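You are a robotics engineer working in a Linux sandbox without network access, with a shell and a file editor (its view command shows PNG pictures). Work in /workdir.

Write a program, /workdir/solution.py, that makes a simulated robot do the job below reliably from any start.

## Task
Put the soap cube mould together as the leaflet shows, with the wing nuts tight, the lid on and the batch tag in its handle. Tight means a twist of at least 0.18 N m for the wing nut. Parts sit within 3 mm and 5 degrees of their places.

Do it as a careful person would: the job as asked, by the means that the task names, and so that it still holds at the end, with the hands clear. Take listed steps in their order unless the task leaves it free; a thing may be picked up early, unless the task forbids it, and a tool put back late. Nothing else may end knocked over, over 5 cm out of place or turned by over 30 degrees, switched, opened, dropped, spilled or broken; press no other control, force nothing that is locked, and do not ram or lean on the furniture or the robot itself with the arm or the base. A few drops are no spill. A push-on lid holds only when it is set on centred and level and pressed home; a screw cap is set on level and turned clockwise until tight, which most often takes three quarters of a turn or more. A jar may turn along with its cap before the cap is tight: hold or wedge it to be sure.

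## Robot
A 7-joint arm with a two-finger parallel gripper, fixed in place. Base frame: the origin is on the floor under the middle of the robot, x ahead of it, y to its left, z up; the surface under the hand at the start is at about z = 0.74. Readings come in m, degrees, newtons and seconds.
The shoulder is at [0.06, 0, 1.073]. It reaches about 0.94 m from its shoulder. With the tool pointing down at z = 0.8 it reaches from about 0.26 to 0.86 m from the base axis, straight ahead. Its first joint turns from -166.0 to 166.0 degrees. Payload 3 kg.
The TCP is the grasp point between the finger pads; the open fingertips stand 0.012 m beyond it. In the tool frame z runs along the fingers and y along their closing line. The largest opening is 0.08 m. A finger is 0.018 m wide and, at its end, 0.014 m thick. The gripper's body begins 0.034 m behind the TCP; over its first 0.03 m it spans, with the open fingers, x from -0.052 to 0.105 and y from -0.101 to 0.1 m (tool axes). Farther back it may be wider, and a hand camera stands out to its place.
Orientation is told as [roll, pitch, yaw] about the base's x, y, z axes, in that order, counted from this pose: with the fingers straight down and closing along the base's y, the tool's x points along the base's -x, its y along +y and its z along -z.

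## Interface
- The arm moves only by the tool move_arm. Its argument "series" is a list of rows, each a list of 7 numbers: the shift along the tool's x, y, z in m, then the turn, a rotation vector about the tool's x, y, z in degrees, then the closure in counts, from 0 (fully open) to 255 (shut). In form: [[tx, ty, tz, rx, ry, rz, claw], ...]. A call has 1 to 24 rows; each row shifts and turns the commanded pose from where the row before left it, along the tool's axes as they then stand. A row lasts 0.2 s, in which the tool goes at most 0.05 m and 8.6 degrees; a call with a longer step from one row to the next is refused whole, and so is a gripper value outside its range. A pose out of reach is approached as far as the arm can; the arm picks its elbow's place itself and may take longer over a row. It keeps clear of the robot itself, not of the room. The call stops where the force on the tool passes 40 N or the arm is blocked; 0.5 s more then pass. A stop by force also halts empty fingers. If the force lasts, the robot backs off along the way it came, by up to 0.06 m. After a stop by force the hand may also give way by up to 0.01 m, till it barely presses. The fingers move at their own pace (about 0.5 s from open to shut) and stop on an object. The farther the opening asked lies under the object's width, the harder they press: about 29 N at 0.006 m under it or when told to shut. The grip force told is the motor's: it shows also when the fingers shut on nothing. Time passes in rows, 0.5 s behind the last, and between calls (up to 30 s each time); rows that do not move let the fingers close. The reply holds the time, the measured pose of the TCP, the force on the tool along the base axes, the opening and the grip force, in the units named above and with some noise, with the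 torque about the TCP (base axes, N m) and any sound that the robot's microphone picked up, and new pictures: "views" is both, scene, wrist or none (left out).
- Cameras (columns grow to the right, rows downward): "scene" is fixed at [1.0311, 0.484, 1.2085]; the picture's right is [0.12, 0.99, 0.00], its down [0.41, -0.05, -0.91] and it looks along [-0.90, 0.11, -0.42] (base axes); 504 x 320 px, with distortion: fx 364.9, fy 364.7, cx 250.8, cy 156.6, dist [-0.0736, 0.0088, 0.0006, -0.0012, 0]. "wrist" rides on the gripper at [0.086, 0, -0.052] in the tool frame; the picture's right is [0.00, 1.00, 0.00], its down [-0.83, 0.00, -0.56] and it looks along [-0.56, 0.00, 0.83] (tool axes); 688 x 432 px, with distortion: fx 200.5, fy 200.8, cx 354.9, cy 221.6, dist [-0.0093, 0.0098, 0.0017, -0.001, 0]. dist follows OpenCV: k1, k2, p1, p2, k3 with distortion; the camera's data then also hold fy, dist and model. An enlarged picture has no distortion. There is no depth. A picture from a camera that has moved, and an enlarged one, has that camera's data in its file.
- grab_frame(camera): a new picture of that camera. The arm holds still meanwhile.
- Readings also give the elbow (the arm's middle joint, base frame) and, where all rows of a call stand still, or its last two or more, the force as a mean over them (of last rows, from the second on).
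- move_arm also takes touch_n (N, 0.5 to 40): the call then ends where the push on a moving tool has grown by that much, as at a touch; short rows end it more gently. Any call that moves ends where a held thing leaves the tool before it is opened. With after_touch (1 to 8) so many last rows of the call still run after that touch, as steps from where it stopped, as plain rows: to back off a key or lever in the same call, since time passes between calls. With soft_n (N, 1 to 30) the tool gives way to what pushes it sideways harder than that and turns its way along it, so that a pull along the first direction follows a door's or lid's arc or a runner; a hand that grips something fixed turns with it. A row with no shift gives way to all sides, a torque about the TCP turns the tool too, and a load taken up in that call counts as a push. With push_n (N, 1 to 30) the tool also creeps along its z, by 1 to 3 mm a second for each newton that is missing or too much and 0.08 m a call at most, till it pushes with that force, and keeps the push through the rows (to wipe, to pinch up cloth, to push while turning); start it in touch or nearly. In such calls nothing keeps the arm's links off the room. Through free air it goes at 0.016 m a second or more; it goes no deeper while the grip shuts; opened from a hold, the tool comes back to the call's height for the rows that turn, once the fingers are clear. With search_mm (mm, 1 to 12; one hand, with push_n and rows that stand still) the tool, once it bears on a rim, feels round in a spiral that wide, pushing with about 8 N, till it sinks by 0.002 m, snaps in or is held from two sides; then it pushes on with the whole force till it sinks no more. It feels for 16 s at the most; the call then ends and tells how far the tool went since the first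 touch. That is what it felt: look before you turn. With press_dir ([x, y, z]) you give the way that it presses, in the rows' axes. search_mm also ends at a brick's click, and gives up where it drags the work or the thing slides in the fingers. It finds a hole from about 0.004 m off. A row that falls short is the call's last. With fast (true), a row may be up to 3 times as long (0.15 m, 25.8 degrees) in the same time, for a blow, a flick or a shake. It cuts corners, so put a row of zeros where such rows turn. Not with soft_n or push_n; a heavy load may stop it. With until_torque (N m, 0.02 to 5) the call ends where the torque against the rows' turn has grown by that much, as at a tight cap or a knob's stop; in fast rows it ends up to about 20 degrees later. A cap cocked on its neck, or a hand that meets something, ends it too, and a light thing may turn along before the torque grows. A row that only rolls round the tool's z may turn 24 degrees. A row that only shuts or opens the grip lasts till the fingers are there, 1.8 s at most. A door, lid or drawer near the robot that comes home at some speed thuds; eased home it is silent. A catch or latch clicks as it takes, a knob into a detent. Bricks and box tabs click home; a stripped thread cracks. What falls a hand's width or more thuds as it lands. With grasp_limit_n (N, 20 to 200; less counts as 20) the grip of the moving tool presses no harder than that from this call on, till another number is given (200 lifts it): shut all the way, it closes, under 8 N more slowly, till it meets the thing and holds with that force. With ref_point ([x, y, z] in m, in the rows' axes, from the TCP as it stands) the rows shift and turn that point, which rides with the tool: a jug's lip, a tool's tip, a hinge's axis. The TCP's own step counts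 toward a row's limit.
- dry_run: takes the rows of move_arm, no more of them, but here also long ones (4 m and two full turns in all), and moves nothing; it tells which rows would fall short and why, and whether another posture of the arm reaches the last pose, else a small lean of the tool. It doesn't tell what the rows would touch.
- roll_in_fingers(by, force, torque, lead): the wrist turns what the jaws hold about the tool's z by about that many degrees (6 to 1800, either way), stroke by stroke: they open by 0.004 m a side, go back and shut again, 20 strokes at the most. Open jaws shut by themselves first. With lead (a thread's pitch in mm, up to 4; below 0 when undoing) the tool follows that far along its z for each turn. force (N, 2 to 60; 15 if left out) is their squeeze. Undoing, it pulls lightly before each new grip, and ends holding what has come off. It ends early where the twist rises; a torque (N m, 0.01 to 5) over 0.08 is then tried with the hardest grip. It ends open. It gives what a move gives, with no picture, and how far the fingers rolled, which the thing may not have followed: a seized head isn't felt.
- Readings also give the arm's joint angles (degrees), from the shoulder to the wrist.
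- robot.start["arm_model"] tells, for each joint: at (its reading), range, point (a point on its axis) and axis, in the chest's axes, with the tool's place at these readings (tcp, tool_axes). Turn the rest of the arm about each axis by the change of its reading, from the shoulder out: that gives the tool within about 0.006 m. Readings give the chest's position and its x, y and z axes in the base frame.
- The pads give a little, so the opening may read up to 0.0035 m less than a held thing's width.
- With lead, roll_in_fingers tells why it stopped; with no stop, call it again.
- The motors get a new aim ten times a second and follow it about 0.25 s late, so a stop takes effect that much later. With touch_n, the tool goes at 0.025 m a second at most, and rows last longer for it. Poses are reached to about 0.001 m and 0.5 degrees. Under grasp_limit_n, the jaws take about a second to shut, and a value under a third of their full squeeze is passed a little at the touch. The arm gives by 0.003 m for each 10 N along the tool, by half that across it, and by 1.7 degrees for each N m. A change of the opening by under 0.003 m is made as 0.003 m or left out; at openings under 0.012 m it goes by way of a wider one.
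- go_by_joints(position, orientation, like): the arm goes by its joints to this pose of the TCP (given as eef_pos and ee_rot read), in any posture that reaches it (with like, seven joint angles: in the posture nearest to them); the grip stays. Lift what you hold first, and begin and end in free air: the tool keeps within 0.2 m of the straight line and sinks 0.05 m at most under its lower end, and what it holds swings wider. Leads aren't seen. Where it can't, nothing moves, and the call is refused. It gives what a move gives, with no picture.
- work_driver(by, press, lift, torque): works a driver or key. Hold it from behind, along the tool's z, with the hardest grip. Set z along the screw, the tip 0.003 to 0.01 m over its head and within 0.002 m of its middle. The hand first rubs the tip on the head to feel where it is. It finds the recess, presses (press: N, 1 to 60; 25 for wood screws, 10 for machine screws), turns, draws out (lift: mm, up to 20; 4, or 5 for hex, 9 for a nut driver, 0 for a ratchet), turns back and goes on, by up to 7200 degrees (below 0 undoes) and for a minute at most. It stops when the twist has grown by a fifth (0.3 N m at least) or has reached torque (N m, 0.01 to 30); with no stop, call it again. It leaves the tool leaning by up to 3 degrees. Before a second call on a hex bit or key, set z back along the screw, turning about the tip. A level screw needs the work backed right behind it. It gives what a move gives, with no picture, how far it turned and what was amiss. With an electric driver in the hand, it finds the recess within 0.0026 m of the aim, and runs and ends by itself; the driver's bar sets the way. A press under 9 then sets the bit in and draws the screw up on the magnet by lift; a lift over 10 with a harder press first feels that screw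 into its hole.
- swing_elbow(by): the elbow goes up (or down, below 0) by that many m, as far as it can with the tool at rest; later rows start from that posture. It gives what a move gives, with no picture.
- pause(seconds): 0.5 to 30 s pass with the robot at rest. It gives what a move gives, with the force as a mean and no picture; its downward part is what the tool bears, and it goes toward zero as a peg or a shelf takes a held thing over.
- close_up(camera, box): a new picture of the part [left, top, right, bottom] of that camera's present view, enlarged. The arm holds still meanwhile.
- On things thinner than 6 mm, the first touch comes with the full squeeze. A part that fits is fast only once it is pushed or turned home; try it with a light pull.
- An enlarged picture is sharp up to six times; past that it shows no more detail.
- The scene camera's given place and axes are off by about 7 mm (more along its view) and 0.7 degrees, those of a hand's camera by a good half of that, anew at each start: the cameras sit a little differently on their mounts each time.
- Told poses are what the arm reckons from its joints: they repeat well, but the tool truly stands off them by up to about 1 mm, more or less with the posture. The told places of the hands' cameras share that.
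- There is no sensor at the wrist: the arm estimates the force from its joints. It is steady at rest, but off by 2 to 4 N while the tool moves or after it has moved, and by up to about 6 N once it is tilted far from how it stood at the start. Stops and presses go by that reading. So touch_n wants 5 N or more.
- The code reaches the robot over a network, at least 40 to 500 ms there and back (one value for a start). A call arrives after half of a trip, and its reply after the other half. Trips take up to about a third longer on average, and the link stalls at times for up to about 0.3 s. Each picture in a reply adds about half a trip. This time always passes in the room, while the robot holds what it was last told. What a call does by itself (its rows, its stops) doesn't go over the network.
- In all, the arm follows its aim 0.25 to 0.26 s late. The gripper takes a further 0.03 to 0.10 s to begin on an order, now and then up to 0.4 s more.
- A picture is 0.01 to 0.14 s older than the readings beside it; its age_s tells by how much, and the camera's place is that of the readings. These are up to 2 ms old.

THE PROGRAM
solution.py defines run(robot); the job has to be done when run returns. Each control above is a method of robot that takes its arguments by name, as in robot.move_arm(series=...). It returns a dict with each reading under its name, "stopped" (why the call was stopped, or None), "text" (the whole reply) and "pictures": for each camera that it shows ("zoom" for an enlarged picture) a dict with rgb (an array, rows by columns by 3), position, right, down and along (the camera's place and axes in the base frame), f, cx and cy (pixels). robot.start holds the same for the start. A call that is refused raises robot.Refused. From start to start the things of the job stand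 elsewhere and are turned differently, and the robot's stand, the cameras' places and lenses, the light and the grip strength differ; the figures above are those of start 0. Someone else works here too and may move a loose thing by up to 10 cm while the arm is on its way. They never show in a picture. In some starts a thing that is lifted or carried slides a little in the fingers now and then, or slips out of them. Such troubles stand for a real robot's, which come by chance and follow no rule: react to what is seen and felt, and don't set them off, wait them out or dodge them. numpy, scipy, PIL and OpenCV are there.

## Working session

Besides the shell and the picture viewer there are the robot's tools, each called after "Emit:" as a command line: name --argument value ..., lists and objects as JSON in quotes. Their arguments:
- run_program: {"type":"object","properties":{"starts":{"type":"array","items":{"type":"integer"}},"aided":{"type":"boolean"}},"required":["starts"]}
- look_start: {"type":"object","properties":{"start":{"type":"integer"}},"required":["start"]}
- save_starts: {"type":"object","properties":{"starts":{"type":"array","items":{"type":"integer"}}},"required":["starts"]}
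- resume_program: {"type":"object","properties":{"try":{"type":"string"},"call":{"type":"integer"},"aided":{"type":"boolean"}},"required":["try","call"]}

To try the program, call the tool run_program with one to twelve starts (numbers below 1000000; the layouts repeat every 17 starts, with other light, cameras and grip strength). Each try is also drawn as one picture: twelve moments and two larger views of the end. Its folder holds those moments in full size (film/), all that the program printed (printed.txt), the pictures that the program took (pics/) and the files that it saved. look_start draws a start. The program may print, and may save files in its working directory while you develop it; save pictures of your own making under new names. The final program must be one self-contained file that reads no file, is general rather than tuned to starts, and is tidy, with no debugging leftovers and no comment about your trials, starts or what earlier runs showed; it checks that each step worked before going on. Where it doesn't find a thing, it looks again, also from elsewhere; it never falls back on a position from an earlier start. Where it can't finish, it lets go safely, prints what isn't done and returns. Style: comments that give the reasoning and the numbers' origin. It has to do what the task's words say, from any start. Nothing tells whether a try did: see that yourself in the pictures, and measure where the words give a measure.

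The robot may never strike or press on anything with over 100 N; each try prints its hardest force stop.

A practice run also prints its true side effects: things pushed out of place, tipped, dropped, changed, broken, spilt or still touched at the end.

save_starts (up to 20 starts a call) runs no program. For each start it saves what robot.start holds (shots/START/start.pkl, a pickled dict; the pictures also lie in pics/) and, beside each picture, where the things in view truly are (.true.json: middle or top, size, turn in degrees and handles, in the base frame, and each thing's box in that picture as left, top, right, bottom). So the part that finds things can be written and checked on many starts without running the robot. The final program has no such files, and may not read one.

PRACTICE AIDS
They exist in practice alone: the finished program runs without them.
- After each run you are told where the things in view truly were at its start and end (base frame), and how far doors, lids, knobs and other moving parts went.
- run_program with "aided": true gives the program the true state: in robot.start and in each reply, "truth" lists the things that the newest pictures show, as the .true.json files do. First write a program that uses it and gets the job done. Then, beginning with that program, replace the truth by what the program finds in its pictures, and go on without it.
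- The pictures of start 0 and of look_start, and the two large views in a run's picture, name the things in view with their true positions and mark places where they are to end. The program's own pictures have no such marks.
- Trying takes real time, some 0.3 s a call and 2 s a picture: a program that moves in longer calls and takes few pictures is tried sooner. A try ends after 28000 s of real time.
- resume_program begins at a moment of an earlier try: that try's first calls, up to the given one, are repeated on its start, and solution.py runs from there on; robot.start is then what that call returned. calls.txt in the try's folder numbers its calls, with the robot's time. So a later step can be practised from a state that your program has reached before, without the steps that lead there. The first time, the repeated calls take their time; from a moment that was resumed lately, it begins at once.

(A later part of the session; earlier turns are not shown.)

```bash
cd /workdir && cat src/e_find.py src/f_plan.py
```

```text
# ------------------------------------------------------------------------------ finding the things

# The colours of faces that point up, against the white of the base's liner, as the logarithms of
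# red / green, blue / green and green. Light and shade change the first two by about 0.04 only.
TONES = {BASE: (0.42, -0.29, -0.73), LONG_WALL: (0.1, -0.19, -0.06), SHORT_WALL: (0.1, -0.19, -0.06),
         LONG_DIVIDER: (0, 0, 0), SHORT_DIVIDER: (-0.36, 0.34, -0.5), BAR: (0.19, -0.08, -1.0),
         LID: (0.44, -0.27, -0.9), TAG: (0.1, -0.6, -0.04)}
# The height of each part's top face, and a line along it that has the part's colour: (half length, y), all in mm.
TOP_FACES = {BASE: (0, 100, 75), LONG_WALL: (50, 110, 0), SHORT_WALL: (50, 60, 0), LONG_DIVIDER: (44, 100, 0),
             SHORT_DIVIDER: (44, 60, 0), BAR: (10, 55, 0), LID: (LID_HEIGHT, 42, 6), TAG: (50, 34, 0)}


class LevelMap:
    """Views laid onto one level plane. What lies in that plane falls on the same spot in all of them."""
    PITCH = 2 * MM

    def __init__(self, views, frame, half_size):
        self.frame = frame
        x, y = np.meshgrid(*(np.arange(-half, half, self.PITCH) for half in half_size))
        self.points = apply(frame, np.stack([x, y, 0 * x], axis=-1))
        self.colours, weights, edges = [], [], []
        for view in views:
            pixels = view.project(self.points)
            colours = view.sample(pixels)
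            # The sixth power leaves each spot to the two or three views that are nearest to it.
            weights.append(view.inside(pixels) / np.sum((self.points - view.eye) ** 2, axis=-1) ** 3)
            # An edge is kept as its doubled direction, which is the same for dark to light and light to dark.
            down, across = np.gradient(colours, axis=(0, 1))
            doubled = np.sum((across + 1j * down) ** 2, axis=-1) / (np.linalg.norm(colours, axis=-1) + 40) ** 2
            edges.append(doubled / (np.abs(doubled) + 0.04 ** 2))
            self.colours.append(colours)
        self.weights = np.array(weights) / (np.sum(weights, axis=0) + 1e-9)
        self.edges = np.sum(self.weights * edges, axis=0)

    def likeness(self, tone, white, tolerance=0.1):
        """How like this colour each spot is, 0 to 1."""
        red, green, blue = np.moveaxis(np.log((np.array(self.colours) + 2) / white), -1, 0)
        misfit = ((red - green - tone[0]) ** 2 + (blue - green - tone[1]) ** 2) / tolerance ** 2 + ((green - tone[2]) / 0.5) ** 2
        return np.sum(self.weights * np.exp(-0.5 * misfit), axis=0).astype(np.float32)

    def mean_over(self, chart, points, values):
        """For each spot: the mean of the chart at these points around it, each times its value."""
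        cells = np.rint(points[:, 1::-1] / self.PITCH).astype(int)
        half = np.abs(cells).max(axis=0)
        kernel = np.zeros(2 * half + 1, np.float32)
        np.add.at(kernel, tuple((cells + half).T), values / len(cells))
        return cv2.filter2D(chart, -1, kernel, borderType=cv2.BORDER_CONSTANT)

    def guesses(self, shape, white, tolerance=0.1):
        """Places for a part whose top face lies in this plane, the likeliest first."""
        level, half_length, y = np.array(TOP_FACES[shape]) * MM
        on_top = (np.abs(shape.points[:, 2] - level) < MM) & (shape.reaches[:, 2] == 0)
        outline, along = shape.points[on_top], shape.reaches[on_top]
        # An edge's colour step lies across it, hence the minus.
        facing = -np.cos(2 * np.arctan2(along[:, 1], along[:, 0]))
        inside = np.array(list(itertools.product(np.linspace(-half_length, half_length, 15), (-y, y), [0])))
        likeness = self.likeness(TONES[shape], white, tolerance)
        # The ends of the face move by 3 mm from one yaw to the next.
        yaws = np.linspace(0, 180, 2 * int(np.pi / 2 * np.abs(outline[:, 0]).max() / (3 * MM)), endpoint=False)
        best, best_yaw = np.zeros(likeness.shape), np.zeros(likeness.shape)
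        for yaw in yaws:
            edges = np.real(self.edges * np.exp(-2j * np.radians(yaw))).astype(np.float32)
            score = (self.mean_over(edges, apply(turn('z', yaw), outline), facing)
                     * self.mean_over(likeness, apply(turn('z', yaw), inside), 1.0))
            best_yaw[score > best] = yaw
            best = np.maximum(best, score)
        while best.max() > 0.04:
            spot = np.unravel_index(np.argmax(best), best.shape)
            place = standing(self.points[spot] - (0, 0, level), yaw_of(self.frame) + best_yaw[spot])
            yield place
            best[np.all(np.abs(apply(inv(place), self.points)[..., :2]) < (half_length / 2, 0.012), axis=-1)] = 0


def nearest_views(views, place, count):
    showing = [view for view in views if view.inside(view.project(place[:3, 3]))]
    return sorted(showing, key=lambda view: np.linalg.norm(view.eye - place[:3, 3]))[:count]


def fit_standing(part, views, others):
    """Fits a part that stands on the table. A wall's grooves tell which way round it is; a plate leans in its rack."""
    spread = (0.003, 0.003, 0.7 * MM, 3 if part.shape in RACKED else 0.2, 0.3, 1.5)
    ways = BOTH_WAYS if part.shape in (LONG_WALL, SHORT_WALL) else BOTH_WAYS[:1]
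    fits = (fit_part(Part(part.shape, part.place @ way), views, spread, (0.006, 0.004, 0, 0, 0, 2), others) for way in ways)
    return max(fits, key=lambda fit: fit.support)


def find_parts(shape, views, floor, half_size, white, known):
    """The parts of a shape that stand on this floor (a pose) and in no known part, the clearest first."""
    chart, known = LevelMap(views, raised(floor, TOP_FACES[shape][0] * MM), half_size), list(known)
    for place in itertools.islice(chart.guesses(shape, white), 10):
        if Part(shape, place).gap_to(known) > -MM:
            fit = fit_standing(Part(shape, place), nearest_views(views, place, 2), known)
            if fit.support > 0.6:
                known.append(Part(shape, upright(fit.place)))
                yield known[-1]


STEEL, MAT, TABLE_TOP = (0, 0, -0.5), (-0.24, -0.04, -0.8), (0.18, -0.28, -0.4)
NUT_MIDDLE = shift(z=9 * MM)
NUT_HULL = NUT.points[ConvexHull(NUT.points).vertices]


class Ground:
    """What a round of views shows of the table: its outline, bare spots of the mat, and where nuts may be."""

    def __init__(self, views, floor, half_size, white, known):
        chart = LevelMap(views, floor, half_size)
        mat, table = (chart.likeness(tone, white, 0.07) for tone in (MAT, TABLE_TOP))
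        ground = np.maximum(mat, table)
        patches, _ = ndimage.label(ndimage.uniform_filter(ground, 5) > 0.4)
        largest = patches == 1 + np.argmax(np.bincount(patches.ravel())[1:])
        self.outline = ConvexHull(chart.points[largest][:, :2]).equations
        # A spot is bare if 50 mm square round it are mat.
        bare = ndimage.minimum_filter(ndimage.uniform_filter(mat, 3), round(0.05 / chart.PITCH)) > 0.3
        self.bare = chart.points[::8, ::8][bare[::8, ::8]]
        # A nut is a small grey patch with mat or table all round it.
        ring = np.array([turn('z', angle)[:3, 0] * 0.026 for angle in range(0, 360, 10)])
        score = ndimage.gaussian_filter(chart.likeness(STEEL, white, 0.07), 5 * MM / chart.PITCH)
        score *= chart.mean_over(ground, ring, 1.0) ** 2
        self.spots = []
        while score.max() > 0.06:
            spot = chart.points[np.unravel_index(np.argmax(score), score.shape)]
            covered = any(view.hidden(spot[None], np.concatenate([view.hand, *map(Part.solids, known)]))
                          for view in nearest_views(views, pose(spot), 1))
            if not covered and not any(part.stands_over(spot, 0.004) for part in known):
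                self.spots.append(spot)
            score[np.linalg.norm(chart.points - spot, axis=-1) < 0.018] = 0

    def under(self, points, margin):
        """Which of the points have the table under them."""
        return np.max(points[:, :2] @ self.outline[:, :2].T + self.outline[:, 2], axis=1) < margin


def nut_turns(pitch):
    """All the ways that a nut may lie, about `pitch` degrees apart."""
    for tilt in np.linspace(0, 180, round(180 / pitch) + 1):
        for side in np.linspace(0, 360, max(1, round(360 / pitch * np.sin(np.radians(tilt)))), endpoint=False):
            for spin in np.arange(0, 180, pitch):
                yield turn('z', side) @ turn('y', tilt) @ turn('z', spin)


def fit_nut(views, spot, levels, others):
    """A nut near this spot, however it lies, with its lowest point at one of these levels.

    Every way of lying gets votes from the edges in the views; the best few are then fitted.
    """
    slides = np.array(list(itertools.product(*[np.linspace(-0.012, 0.012, 15)] * 2, np.array(levels) - levels[0])))
    charts = []
    for view in views:
        per_mm = view.focal[0] * MM / np.linalg.norm(spot - view.eye)
        down, across = np.gradient(cv2.GaussianBlur(view.rgb, None, 0.3 * per_mm), axis=(0, 1))
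        doubled = np.sum((across + 1j * down) ** 2, axis=-1) * (per_mm / (np.linalg.norm(view.rgb, axis=-1) + 40)) ** 2
        edges = ndimage.gaussian_filter(doubled / (np.abs(doubled) + 0.08 ** 2), 0.5 * per_mm).astype(np.complex64)
        charts.append((view, edges, np.rint(view.project(spot + slides) - view.project(spot)).astype(int)))
    ranked = []
    for way in nut_turns(13):
        place = shift(*(spot - apply(way, NUT_MIDDLE[:3, 3]))) @ way
        place = raised(place, levels[0] - apply(place, NUT_HULL)[:, 2].min())
        votes = np.zeros(len(slides))
        for view, edges, offsets in charts:
            middles, halves = NUT.edges(apply(inv(place), view.eye))
            pixels = view.project(apply(place, middles))
            along = (view.project(apply(place, middles + halves)) - pixels) @ (1, 1j)
            seen = ~view.hidden(apply(place, middles), Part(NUT, place).solids())
            column, row = np.clip(np.rint(pixels[seen]).astype(int) + offsets[:, None], 0, view.extent - 1).T
            # A piece that finds no edge counts against the way, or the one with the most pieces would win.
            votes += np.real(-np.conj(along[seen] ** 2) / np.abs(along[seen] ** 2 + 1e-9) @ edges[row, column]) - 0.2 * seen.sum()
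        ranked.append((votes.max(), shift(*slides[np.argmax(votes)]) @ place))
    ranked.sort(key=lambda entry: -entry[0])
    fits = [refit_nut(place, views, others) for _, place in ranked[:12]]
    return max(fits, key=lambda fit: fit.found(fit.parts)[0] - 0.35 * fit.found(fit.parts)[1])


def refit_nut(place, views, others):
    for _ in range(2):
        fit = Fit(views, [Freedom([Part(NUT, place)], (0.002, 0.002, 0.002, 8, 8, 8), pivot=place @ NUT_MIDDLE)], others)
        place = fit.place
    return fit


# ------------------------------------------------------------------------------- seats and grasps

BOTH_WAYS = (np.eye(4), turn('z', 180))


class Seat:
    """Where a part belongs on the base (mm, degrees), the kind of part that guides it there, and the
    height at which it meets that guide. A part without grooves may go in either way round."""

    def __init__(self, shape, position, yaw, guide, entry, either_way=False):
        self.shape, self.guide, self.entry = shape, guide, (entry - position[2]) * MM
        self.place = standing(np.array(position) * MM, yaw)
        self.ways = BOTH_WAYS if either_way else BOTH_WAYS[:1]


LID_LEVEL = WALL_HEIGHT - RIB_HEIGHT
# The leaflet's steps. Of a pair the far one goes first. The short walls aim 0.3 mm inward, at the lead-in.
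WALLS_AND_DIVIDERS = [
    *(Seat(LONG_WALL, (0, side * STUD_Y, 0), 90 - 90 * side, BASE, STUD_TOP) for side in (1, -1)),
    *(Seat(SHORT_WALL, (side * (END_GROOVE_X - 0.3), 0, 0), -90 * side, LONG_WALL, WALL_HEIGHT) for side in (1, -1)),
    *(Seat(LONG_DIVIDER, (0, y, LINER), 0, SHORT_WALL, WALL_HEIGHT, True) for y in CROSS_Y[::-1]),
    *(Seat(SHORT_DIVIDER, (x, 0, LINER), 90, LONG_WALL, WALL_HEIGHT, True) for x in CROSS_X)]
BARS = [Seat(BAR, (side * STUD_X, 0, WALL_HEIGHT), 90, BASE, STUD_TOP, True) for side in (1, -1)]
NUTS = [Seat(NUT, (i * STUD_X, j * STUD_Y, WALL_HEIGHT + BAR_HEIGHT), 0, BASE, STUD_TOP)
        for i, j in ((1, 1), (-1, -1), (-1, 1), (1, -1))]
LID_AND_TAG = [Seat(LID, (0, 0, LID_LEVEL), 0, BASE, WALL_HEIGHT + BAR_HEIGHT, True),
               Seat(TAG, (0, 0, LID_LEVEL + LID_HEIGHT - SLOT_DEPTH), 0, LID, LID_LEVEL + LID_HEIGHT, True)]

# How each part is held (mm): the width between the pads, the TCP's height over the part's foot, and how
# far off the middle the grasp may be. The pads lie 12 to 17 mm deep; on a bar they stay over the short wall.
HOLDS = {LONG_WALL: (20, 45, 30), SHORT_WALL: (11.7, 46, 45), LONG_DIVIDER: (3, 42, 80), SHORT_DIVIDER: (3, 42, 40),
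         BAR: (35.8, 13.7, 20), LID: (19, 30, 30), TAG: (2.2, 48, 20)}
RACKED, RACK_LEAN = (LONG_DIVIDER, SHORT_DIVIDER, TAG), 12  # the slots are 5.7 mm wide and 12 mm deep


class Grasp:
    """The tool on a part: `along` it from its middle, the camera at one end or the other, pitched about
    the closing line. For more reach it may come rolled over; the part then lines up with the pads.
    For more room under the hand it may grip `higher` than is usual."""

    def __init__(self, shape, along, end, pitch, roll, higher):
        self.shape, self.along, self.end, self.pitch, self.roll = shape, along, end, pitch, roll
        self.width, self.height = HOLDS[shape][0] * MM, HOLDS[shape][1] * MM + higher
        self.opening = self.width + 11 * MM
        self.awkwardness = (along / 0.04) ** 2 + (pitch / 9) ** 2 + (roll / 3) ** 2 + higher / MM

    @property
    def tool(self):
        """The tool in the frame of the part that it holds."""
        return shift(self.along, 0, self.height) @ turn('y', self.pitch) @ turn('z', self.end) @ DOWN

    def at(self, place):
        """The tool's pose for taking the part. A plate leans with it, about the middle of its rack's slot."""
        lean = np.clip(self.roll, -RACK_LEAN, RACK_LEAN) if self.shape in RACKED else 0
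        leaning = place @ shift(z=4 * MM) @ turn('x', lean) @ shift(z=self.height - 4 * MM)
        return leaning @ turn('x', self.roll - lean) @ shift(z=-self.height) @ self.tool


@functools.lru_cache
def grasps_for(shape):
    """All grasps, the plainest first."""
    rolls, highers = (range(-18, 19, 2), (0, 4 * MM)) if shape is not BAR else ((0,), (0,))
    grid = itertools.product(np.linspace(-1, 1, 11) * HOLDS[shape][2] * MM, (0, 180), range(-28, 29, 4), rolls, highers)
    return sorted((Grasp(shape, *choice) for choice in grid), key=lambda grasp: grasp.awkwardness)


def hand_gap(tool, opening, parts):
    near = [part for part in parts if distance(part.place, tool) < 0.3]
    return Part(draw_hand(round(opening / MM)), tool).gap_to(near)


def grasps_on(arm, part, around):
    """The grasps on a part that the arm reaches with the hand clear of the parts around."""
    for grasp in grasps_for(part.shape):
        tool = grasp.at(part.place)
        if arm.reaches(tool) and hand_gap(tool, grasp.opening, around) > 1.5 * MM:
            yield grasp


def plan(arm, part, target, ways, entry, around):
    """The plainest grasp that also serves at the target, with the way round that the part goes there."""
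    # Of two ways round, the one with the smaller swing keeps the part's ends off the surroundings.
    ways = sorted(ways, key=lambda way: abs(wrap(yaw_of(target @ way) - yaw_of(part.place))))
    for grasp in grasps_on(arm, part, around):
        for way in ways:
            tool = target @ way @ grasp.tool
            if arm.reaches(tool) and arm.reaches(raised(tool, entry + 5 * MM)) and hand_gap(tool, grasp.opening, around) > MM:
                return grasp, way
    raise Trouble(f'no grasp on the {part.shape.name} is within reach')
```

```bash
cd /workdir && cat src/g_bench.py src/h_build.py
```

```text
# ------------------------------------------------------------------------------ keeping track of things

KIT = {LONG_WALL: 2, LID: 1, BAR: 2, TAG: 1, SHORT_DIVIDER: 4, SHORT_WALL: 2, LONG_DIVIDER: 2, NUT: 4}
MAT_THICKNESS, REST_HEIGHT = 9 * MM, 8 * MM
# The kit is laid out along the base, mostly in front of it. The search takes in the table's whole length.
FIELD_MIDDLE, FIELD = shift(y=-0.05), (0.66, 0.32)


class Bench:
    """What is known of the things on the table, and the looks that keep that up to date."""

    def __init__(self, arm):
        self.arm, self.base = arm, None
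        self.white = np.full(3, 160.0)  # a usual white, until the liner has been seen
        self.loose = []  # parts on the table, in the robot's frame
        self.built = []  # parts in the mould, in the base's frame
        self.ground, self.rounds = None, 0

    def mould(self, base=None):
        base = self.base if base is None else base
        return [Part(BASE, base), *(Part(part.shape, base @ part.place) for part in self.built)]

    def outline(self):
        return apply(self.base, BASE.corners())

    def around(self, part=None):
        return [other for other in self.loose if other is not part] + self.mould()

    @property
    def mat(self):
        return raised(self.base, -BASE_HEIGHT * MM)

    def look_down(self, point, yaw, away=0.36):
        """A wide view from straight above a point, or none if the arm can't get there."""
        arm = self.arm
        try:
            arm.travel(arm.viewpoint(point, yaw, away, lean=20, slant=0))
        except Trouble:
            return []
        corners = [(i * 0.7 * away, j * 1.1 * away, 0) for i in (-1, 1) for j in (-1, 1)]
        return [arm.look(apply(standing(point, yaw), corners))]

    def find_base(self):
        """The scene camera says roughly where the base is; failing that, the hand camera goes round."""
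        arm = self.arm
        level = TABLE + MAT_THICKNESS + BASE_HEIGHT * MM
        in_reach = shift(*arm.shoulder[:2], level)
        bearings = arm.bearing(arm.tool[:3, 3]) + np.array([0, 40, -40, 80, -80])
        overviews = (view for bearing in bearings
                     for view in self.look_down(apply(in_reach @ turn('z', bearing), (0.6, 0, 0)), bearing, 0.42))
        for overview in itertools.chain([View(arm.lenses['scene'], arm.room_camera)], overviews):
            for guess in itertools.islice(LevelMap([overview], in_reach, (0.9, 0.9)).guesses(BASE, self.white, 0.2), 2):
                views = self.look_down(guess[:3, 3], arm.bearing(guess[:3, 3]))
                for place in itertools.islice(LevelMap(views, guess, (0.25, 0.25)).guesses(BASE, self.white, 0.2), 1):
                    fit = fit_part(Part(BASE, place), views, (0.01, 0.01, 0.01, 1, 1, 2), (0.008, 0.008, 0.012, 0, 0, 2))
                    dbg('base', guess[:3, 3] * 1e3, yaw_of(guess), fit.place[:3, 3] * 1e3, yaw_of(fit.place), fit.support)
                    if fit.support > 0.6:
                        # Both ways round are alike; its y is taken to point away from the robot.
                        across = arm.bearing(place[:3, 3]) - 90
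                        self.base = standing(fit.place[:3, 3], across + wrap(yaw_of(fit.place) - across, 180))
                        return
        raise Trouble('the base was not found')

    def calibrate(self):
        """Six views of the base, turned and leaning against each other, show how the hand camera sits."""
        arm, views = self.arm, []
        for yaw, lean, slant in ((0, 0, 20), (0, 20, 0), (90, -20, 42), (90, 0, 20), (180, 20, 0), (180, 0, 20)):
            with contextlib.suppress(Trouble):
                arm.travel(arm.viewpoint(self.base[:3, 3], yaw_of(self.base) + yaw, 0.26, lean, slant))
                views.append(arm.look(self.outline()))
        base, arm.mount = calibrate(views, self.base, arm.mount)
        self.base = upright(base)
        liner = apply(self.base, np.outer(np.linspace(-0.08, 0.08, 21), (1, 0, 0)))
        self.white = np.median([view.sample(view.project(liner)[None]) for view in views], axis=(0, 1, 2))
        view = arm.look_from_room(apply(self.base, 1.3 * BASE.corners()))
        spread = (0.01, 0.01, 0.01, 0.7, 0.7, 0.7)
        fit = fit_part(Part(BASE, self.base), [view], spread, (0.025, 0.025, 0.02, 0, 0, 0))
        fit = fit_part(Part(BASE, fit.place), [view], spread, (0.004, 0.004, 0.004, 0, 0, 1.5))
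        dbg('room camera', mmdeg(to_step(inv(self.base) @ fit.place)), fit.support, self.white)
        if fit.support > 0.4:
            arm.room_camera = self.base @ inv(fit.place) @ arm.room_camera

    def look_round(self):
        """A row of views along the table. Every other round is taken from between and beyond the last one's places."""
        self.rounds += 1
        xs, y = ((-0.36, -0.18, 0, 0.18, 0.36), -0.07) if self.rounds % 2 else ((-0.42, -0.27, -0.09, 0.09, 0.27, 0.45), -0.11)
        return [view for x in xs for view in self.look_down(apply(self.mat, (x, y, 0)), yaw_of(self.base) + 90)]

    def missing(self, shape):
        return KIT[shape] - sum(part.shape is shape for part in self.built + self.loose)

    def survey(self, with_nuts=False):
        """Finds the parts that aren't in the mould yet. Nuts need a closer look, which waits till they are wanted."""
        views = []
        for _ in range(2):
            views += self.look_round()
            self.loose = []
            for shape in (shape for shape in KIT if shape is not NUT):
                # A bar lies on its rests or on the other bar; what has been moved may be off the mat.
                levels = (REST_HEIGHT, REST_HEIGHT + BAR_HEIGHT * MM, 0, -MAT_THICKNESS) if shape is BAR else (0, -MAT_THICKNESS)
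                found = (part for level in levels for part in
                         find_parts(shape, views, raised(self.mat @ FIELD_MIDDLE, level), FIELD, self.white, self.around()))
                for part in itertools.islice(found, self.missing(shape)):
                    self.loose.append(part)
            if with_nuts:
                self.ground = Ground(views, self.mat @ FIELD_MIDDLE, FIELD, self.white, self.around())
                dbg('spots', *[apply(inv(self.base), spot)[:2].round(3) * 1e3 for spot in self.ground.spots[:7]])
                spots = (spot for spot in self.ground.spots[:7] if not any(part.stands_over(spot, 0.008) for part in self.loose))
                for nut in itertools.islice(filter(None, map(self.measure_nut, spots)), self.missing(NUT)):
                    self.loose.append(nut)
            dbg('survey', len(views), 'views, missing', [shape.name for shape in KIT if self.missing(shape)])
            if not any(self.missing(shape) for shape in KIT if with_nuts or shape is not NUT):
                return

    def measure_nut(self, spot, levels=None):
        """The nut at this spot, from two views 40 degrees apart; None if there is none."""
        arm, views = self.arm, []
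        for side in (-45, 45):
            arm.travel(arm.viewpoint(spot, arm.bearing(spot) + side, 0.28, slant=28))
            views.append(arm.look(spot + 0.035 * np.r_[np.eye(3), -np.eye(3)]))
        if levels is None:
            levels = self.mat[2, 3] - np.array([1, 0.5, 0]) * MAT_THICKNESS
        fit = fit_nut(views, spot, levels, self.around())
        dbg('  nut', fit.place[:3, 3] * 1e3, 'tilt', tilt_of(fit.place), 'xtilt', np.degrees(np.arcsin(fit.place[2, 0])), 'yaw', yaw_of(fit.place), 'low', apply(fit.place, NUT_HULL)[:, 2].min() * 1e3, fit.support)
        return Part(NUT, fit.place) if fit.support > 0.6 else None

    def look_at_mould(self, part):
        """Both cameras on the mould and one more part; each sees well across the other's line of sight."""
        points = np.concatenate([self.outline(), part.corners()])
        return [self.arm.look(points), self.arm.look_from_room(points)]

    def fit_mould(self, views, freedom):
        """Fits the mould and one more part together, so that the cameras' errors cancel between them."""
        mould = self.mould()
        freedoms = [Freedom(mould, (0.003, 0.003, 0.001, 0.15, 0.15, 1), (0.004, 0.004, 0, 0, 0, 1))]
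        freedoms += [Freedom(mould + freedom.parts, (0.001, 0.001, 0.001, 0.15, 0.15, 0.15), view=view) for view in views[1:]]
        # Built parts have some 0.6 mm of play.
        freedoms += [Freedom([part], (0.3 * MM, 0.3 * MM, 0, 0, 0, 0.12)) for part in mould[1:]]
        fit = Fit(views, [*freedoms, freedom])
        dbg('  mould', mmdeg(freedoms[0].step), fit.support_of(mould), '| part', mmdeg(freedom.step), fit.support_of(freedom.parts), fit.found(freedom.parts)[1])
        if fit.support_of(mould) < 0.35:
            raise Trouble('the mould is not where it was')
        return fit

    def adopt(self, fit):
        """Keeps what a fit found of the mould. Returns the base as the hand camera saw it; the height
        and level that are kept are the calibrated ones."""
        base = fit.place
        for part, seen in zip(self.built, fit.parts[1:]):
            part.place = inv(base) @ fit.place_of(seen)
        self.base = standing((*base[:2, 3], self.base[2, 3]), yaw_of(base))
        return base

    def see_in_hand(self, shape, in_hand):
        """The base as the hand camera sees it, and the held part's pose in the tool's frame.

        Mostly a part is where it was gripped. It can also have slid between the pads; that is only
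        believed where it explains clearly more edges.
        """
        views = self.look_at_mould(Part(shape, self.arm.tool @ in_hand))
        tool = views[0].tool
        best, most = None, 0
        # Each guess is a turn between the pads and how far to search from there.
        for swing, search in ((0, None), (0, (0.01, 0, 0.01, 0, 8, 0)), *((swing, (0.01, 0, 0.01, 0, 8, 0)) for swing in (14, -14, 28, -28))):
            if swing and best.support_of(best.parts[-1:]) > 0.65:
                break
            held = Part(shape, tool @ turn('y', swing) @ in_hand)
            slack, swivel = (0.006, 5) if search else (0.7 * MM, 0.4)
            fit = self.fit_mould(views, Freedom([held], (slack, 0.7 * MM, slack, 0.5, swivel, 0.5), search, tool))
            if best is None or fit.found([held])[0] > 1.05 * most + 2:
                best, most = fit, fit.found([held])[0]
        if best.support_of(best.parts[-1:]) < 0.45:
            raise Trouble(f'the {shape.name} is not seen in the hand')
        return self.adopt(best), inv(tool) @ best.place_of(best.parts[-1])

    def target(self, seat):
        """The seat on the base, with each of its ends carried along by the guide that is nearest to it."""
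        guides = [part for part in self.built if part.shape is seat.guide]
        if not guides:
            return seat.place
        ends = apply(seat.place, np.outer((-0.5, 0.5), (seat.shape.size[0], 0, 0)))
        for end in ends:
            guide = min(guides, key=lambda part: np.linalg.norm(part.seat[:3, 3] - end))
            end[:] = apply(guide.place @ inv(guide.seat), end)
        return standing((*ends.mean(axis=0)[:2], seat.place[2, 3]), heading(ends[1] - ends[0]))


# ------------------------------------------------------------------------- parts that drop into place

class Builder:
    """Takes the parts that drop into their seats, and puts them there."""
    TOUCH = 10  # N; the force reading wanders by up to 4 N in a move
    # A part that catches is lifted a little and let down again, off by these (mm, mm, degrees). The arm
    # meets a pose to about 0.5 mm, which is about the play.
    NUDGES = 2 * ((0, 0, 0), (0, 0, 0), (0, 0, 0), (0, 0.7, 0), (0, -0.7, 0), (0.7, 0, 0), (-0.7, 0, 0), (0, 0, 0.4),
                  (0, 0, -0.4), (0.7, 0.7, 0), (-0.7, -0.7, 0), (0.7, -0.7, 0), (-0.7, 0.7, 0))

    def __init__(self, arm, bench):
        self.arm, self.bench = arm, bench

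    def make_room(self):
        """Beside a standing wall the hand can't get down to a bar, so such a bar is laid on the other one first."""
        arm, bench = self.arm, self.bench
        walls = [Part(seat.shape, bench.base @ seat.place) for seat in WALLS_AND_DIVIDERS if seat.shape is LONG_WALL]
        bars = [part for part in bench.loose if part.shape is BAR]
        shut_in = [bar for bar in bars if not any(grasps_on(arm, bar, walls))]
        if len(shut_in) != 1 or len(bars) != 2:
            return
        bar, lower = shut_in[0], next(part for part in bars if part not in shut_in)
        target = raised(lower.place, BAR_HEIGHT * MM)
        grasp, way = plan(arm, bar, target, BOTH_WAYS, 0, bench.around(bar))
        self.take(bar, grasp)
        tool = target @ way @ grasp.tool
        arm.travel(raised(tool, 0.01))
        arm.move(raised(tool, -2 * MM), speed=0.025, touch_n=6)
        arm.release()
        bar.place = target @ way

    def put_in(self, seat):
        bench = self.bench
        target = bench.base @ bench.target(seat)

        def effort(part):
            """The upper of two stacked parts goes first, then the one that needs no turning round, then the nearest."""
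            swing = min(abs(wrap(yaw_of(target @ way) - yaw_of(part.place))) for way in seat.ways)
            return -round((part.place[2, 3] - bench.mat[2, 3]) / 0.009), swing > 120, distance(part.place, target)

        part = min((part for part in bench.loose if part.shape is seat.shape), key=effort, default=None)
        if part is None:
            raise Trouble(f'no {seat.shape.name} was found')
        grasp, way = plan(self.arm, part, target, seat.ways, seat.entry, bench.around(part))
        dbg('=====', seat.shape.name, 'grasp', round(grasp.along * 1e3), grasp.pitch, grasp.roll, 'yaw', round(tool_yaw(grasp.at(part.place))), 'way', yaw_of(way), 't', self.arm.reply['t'])
        self.take(part, grasp)
        bench.loose.remove(part)
        self.insert(seat, way, inv(grasp.tool))
        self.arm.release()
        self.check(seat, way)

    def take(self, part, grasp):
        arm = self.arm
        arm.travel(arm.within_reach(raised(grasp.at(part.place), 0.06)))
        arm.jaws(0.05)
        fit = fit_standing(part, [arm.look(part.corners())], self.bench.around(part))
        dbg('  part ', mmdeg(fit.freedoms[0].step), fit.support, len(fit.weights))
        if fit.support < 0.6 or abs(wrap(yaw_of(fit.place) - yaw_of(part.place))) > 90:
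            raise Trouble(f'the {part.shape.name} is not where it was')
        part.place = upright(fit.place)
        tool = grasp.at(part.place)
        arm.jaws(grasp.opening + 0.08 * np.sin(np.radians(abs(grasp.roll))))
        if arm.move(arm.within_reach(tool @ shift(z=-0.025))) or arm.move(tool, speed=0.025, touch_n=self.TOUCH, rest=1):
            raise Trouble(f'the fingers met something beside the {part.shape.name}')
        arm.grip(grasp.opening)
        arm.move(arm.within_reach(tool @ inv(grasp.tool) @ shift(z=0.025) @ grasp.tool), speed=0.04)
        dbg('  lifted', arm.opening * 1e3, arm.force, arm.torque)
        if not arm.holds(grasp.width):
            raise Trouble(f'the fingers missed the {part.shape.name}')

    def insert(self, seat, way, in_hand):
        """Lowers the held part into its seat.

        A part that catches at one end swivels between the pads under less force than the arm can feel.
        So it first goes only 8 mm into its guides, and goes on once both ends are seen to be in.
        """
        arm, bench = self.arm, self.bench
        ends = np.outer((-0.5, 0.5), (seat.shape.size[0], 0, 0))

        def tool_over(base, height, nudge=(0, 0, 0)):
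            off = standing((nudge[0] * MM, nudge[1] * MM, height), nudge[2])
            return base @ bench.target(seat) @ off @ way @ inv(in_hand)

        def higher_end(base):
            return apply(inv(base @ seat.place) @ arm.tool @ in_hand, ends)[:, 2].max()

        arm.travel(arm.within_reach(tool_over(bench.base, seat.entry + 0.02)))
        for nudge in self.NUDGES:
            base, in_hand = bench.see_in_hand(seat.shape, in_hand)
            height = min(higher_end(base), seat.entry)
            entered = height < seat.entry - 0.005
            dbg('  seen ', mmdeg(to_step(inv(base @ bench.target(seat) @ way) @ arm.tool @ in_hand)))
            arm.move(arm.within_reach(tool_over(base, height + 0.003, nudge)), speed=0.06, rest=1)
            arm.move(tool_over(base, -0.003 if entered else seat.entry - 0.008, nudge), speed=0.025, touch_n=self.TOUCH)
            dbg('  down ', nudge, mmdeg(to_step(inv(base @ bench.target(seat) @ way) @ arm.tool @ in_hand)), arm.force)
            if higher_end(base) < 2 * MM:
                return
        arm.move(arm.within_reach(raised(arm.aim, seat.entry + 0.01 - higher_end(base))), speed=0.05)
        raise Trouble(f'the {seat.shape.name} would not go in')

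    def check(self, seat, way):
        arm, bench = self.arm, self.bench
        arm.move(arm.within_reach(raised(arm.aim, 0.03)), arm.overhead(arm.aim), rest=1)
        part = Part(seat.shape, bench.base @ bench.target(seat) @ way)
        fit = bench.fit_mould(bench.look_at_mould(part), Freedom([part], (0.001, 0.001, 0.001, 0.7, 0.7, 0.5)))
        found = inv(bench.adopt(fit)) @ fit.place_of(part)
        dbg('  check', mmdeg(to_step(inv(seat.place @ way) @ found)))
        bench.built.append(Part(seat.shape, standing((*found[:2, 3], seat.place[2, 3]), yaw_of(found)), seat.place @ way))
```

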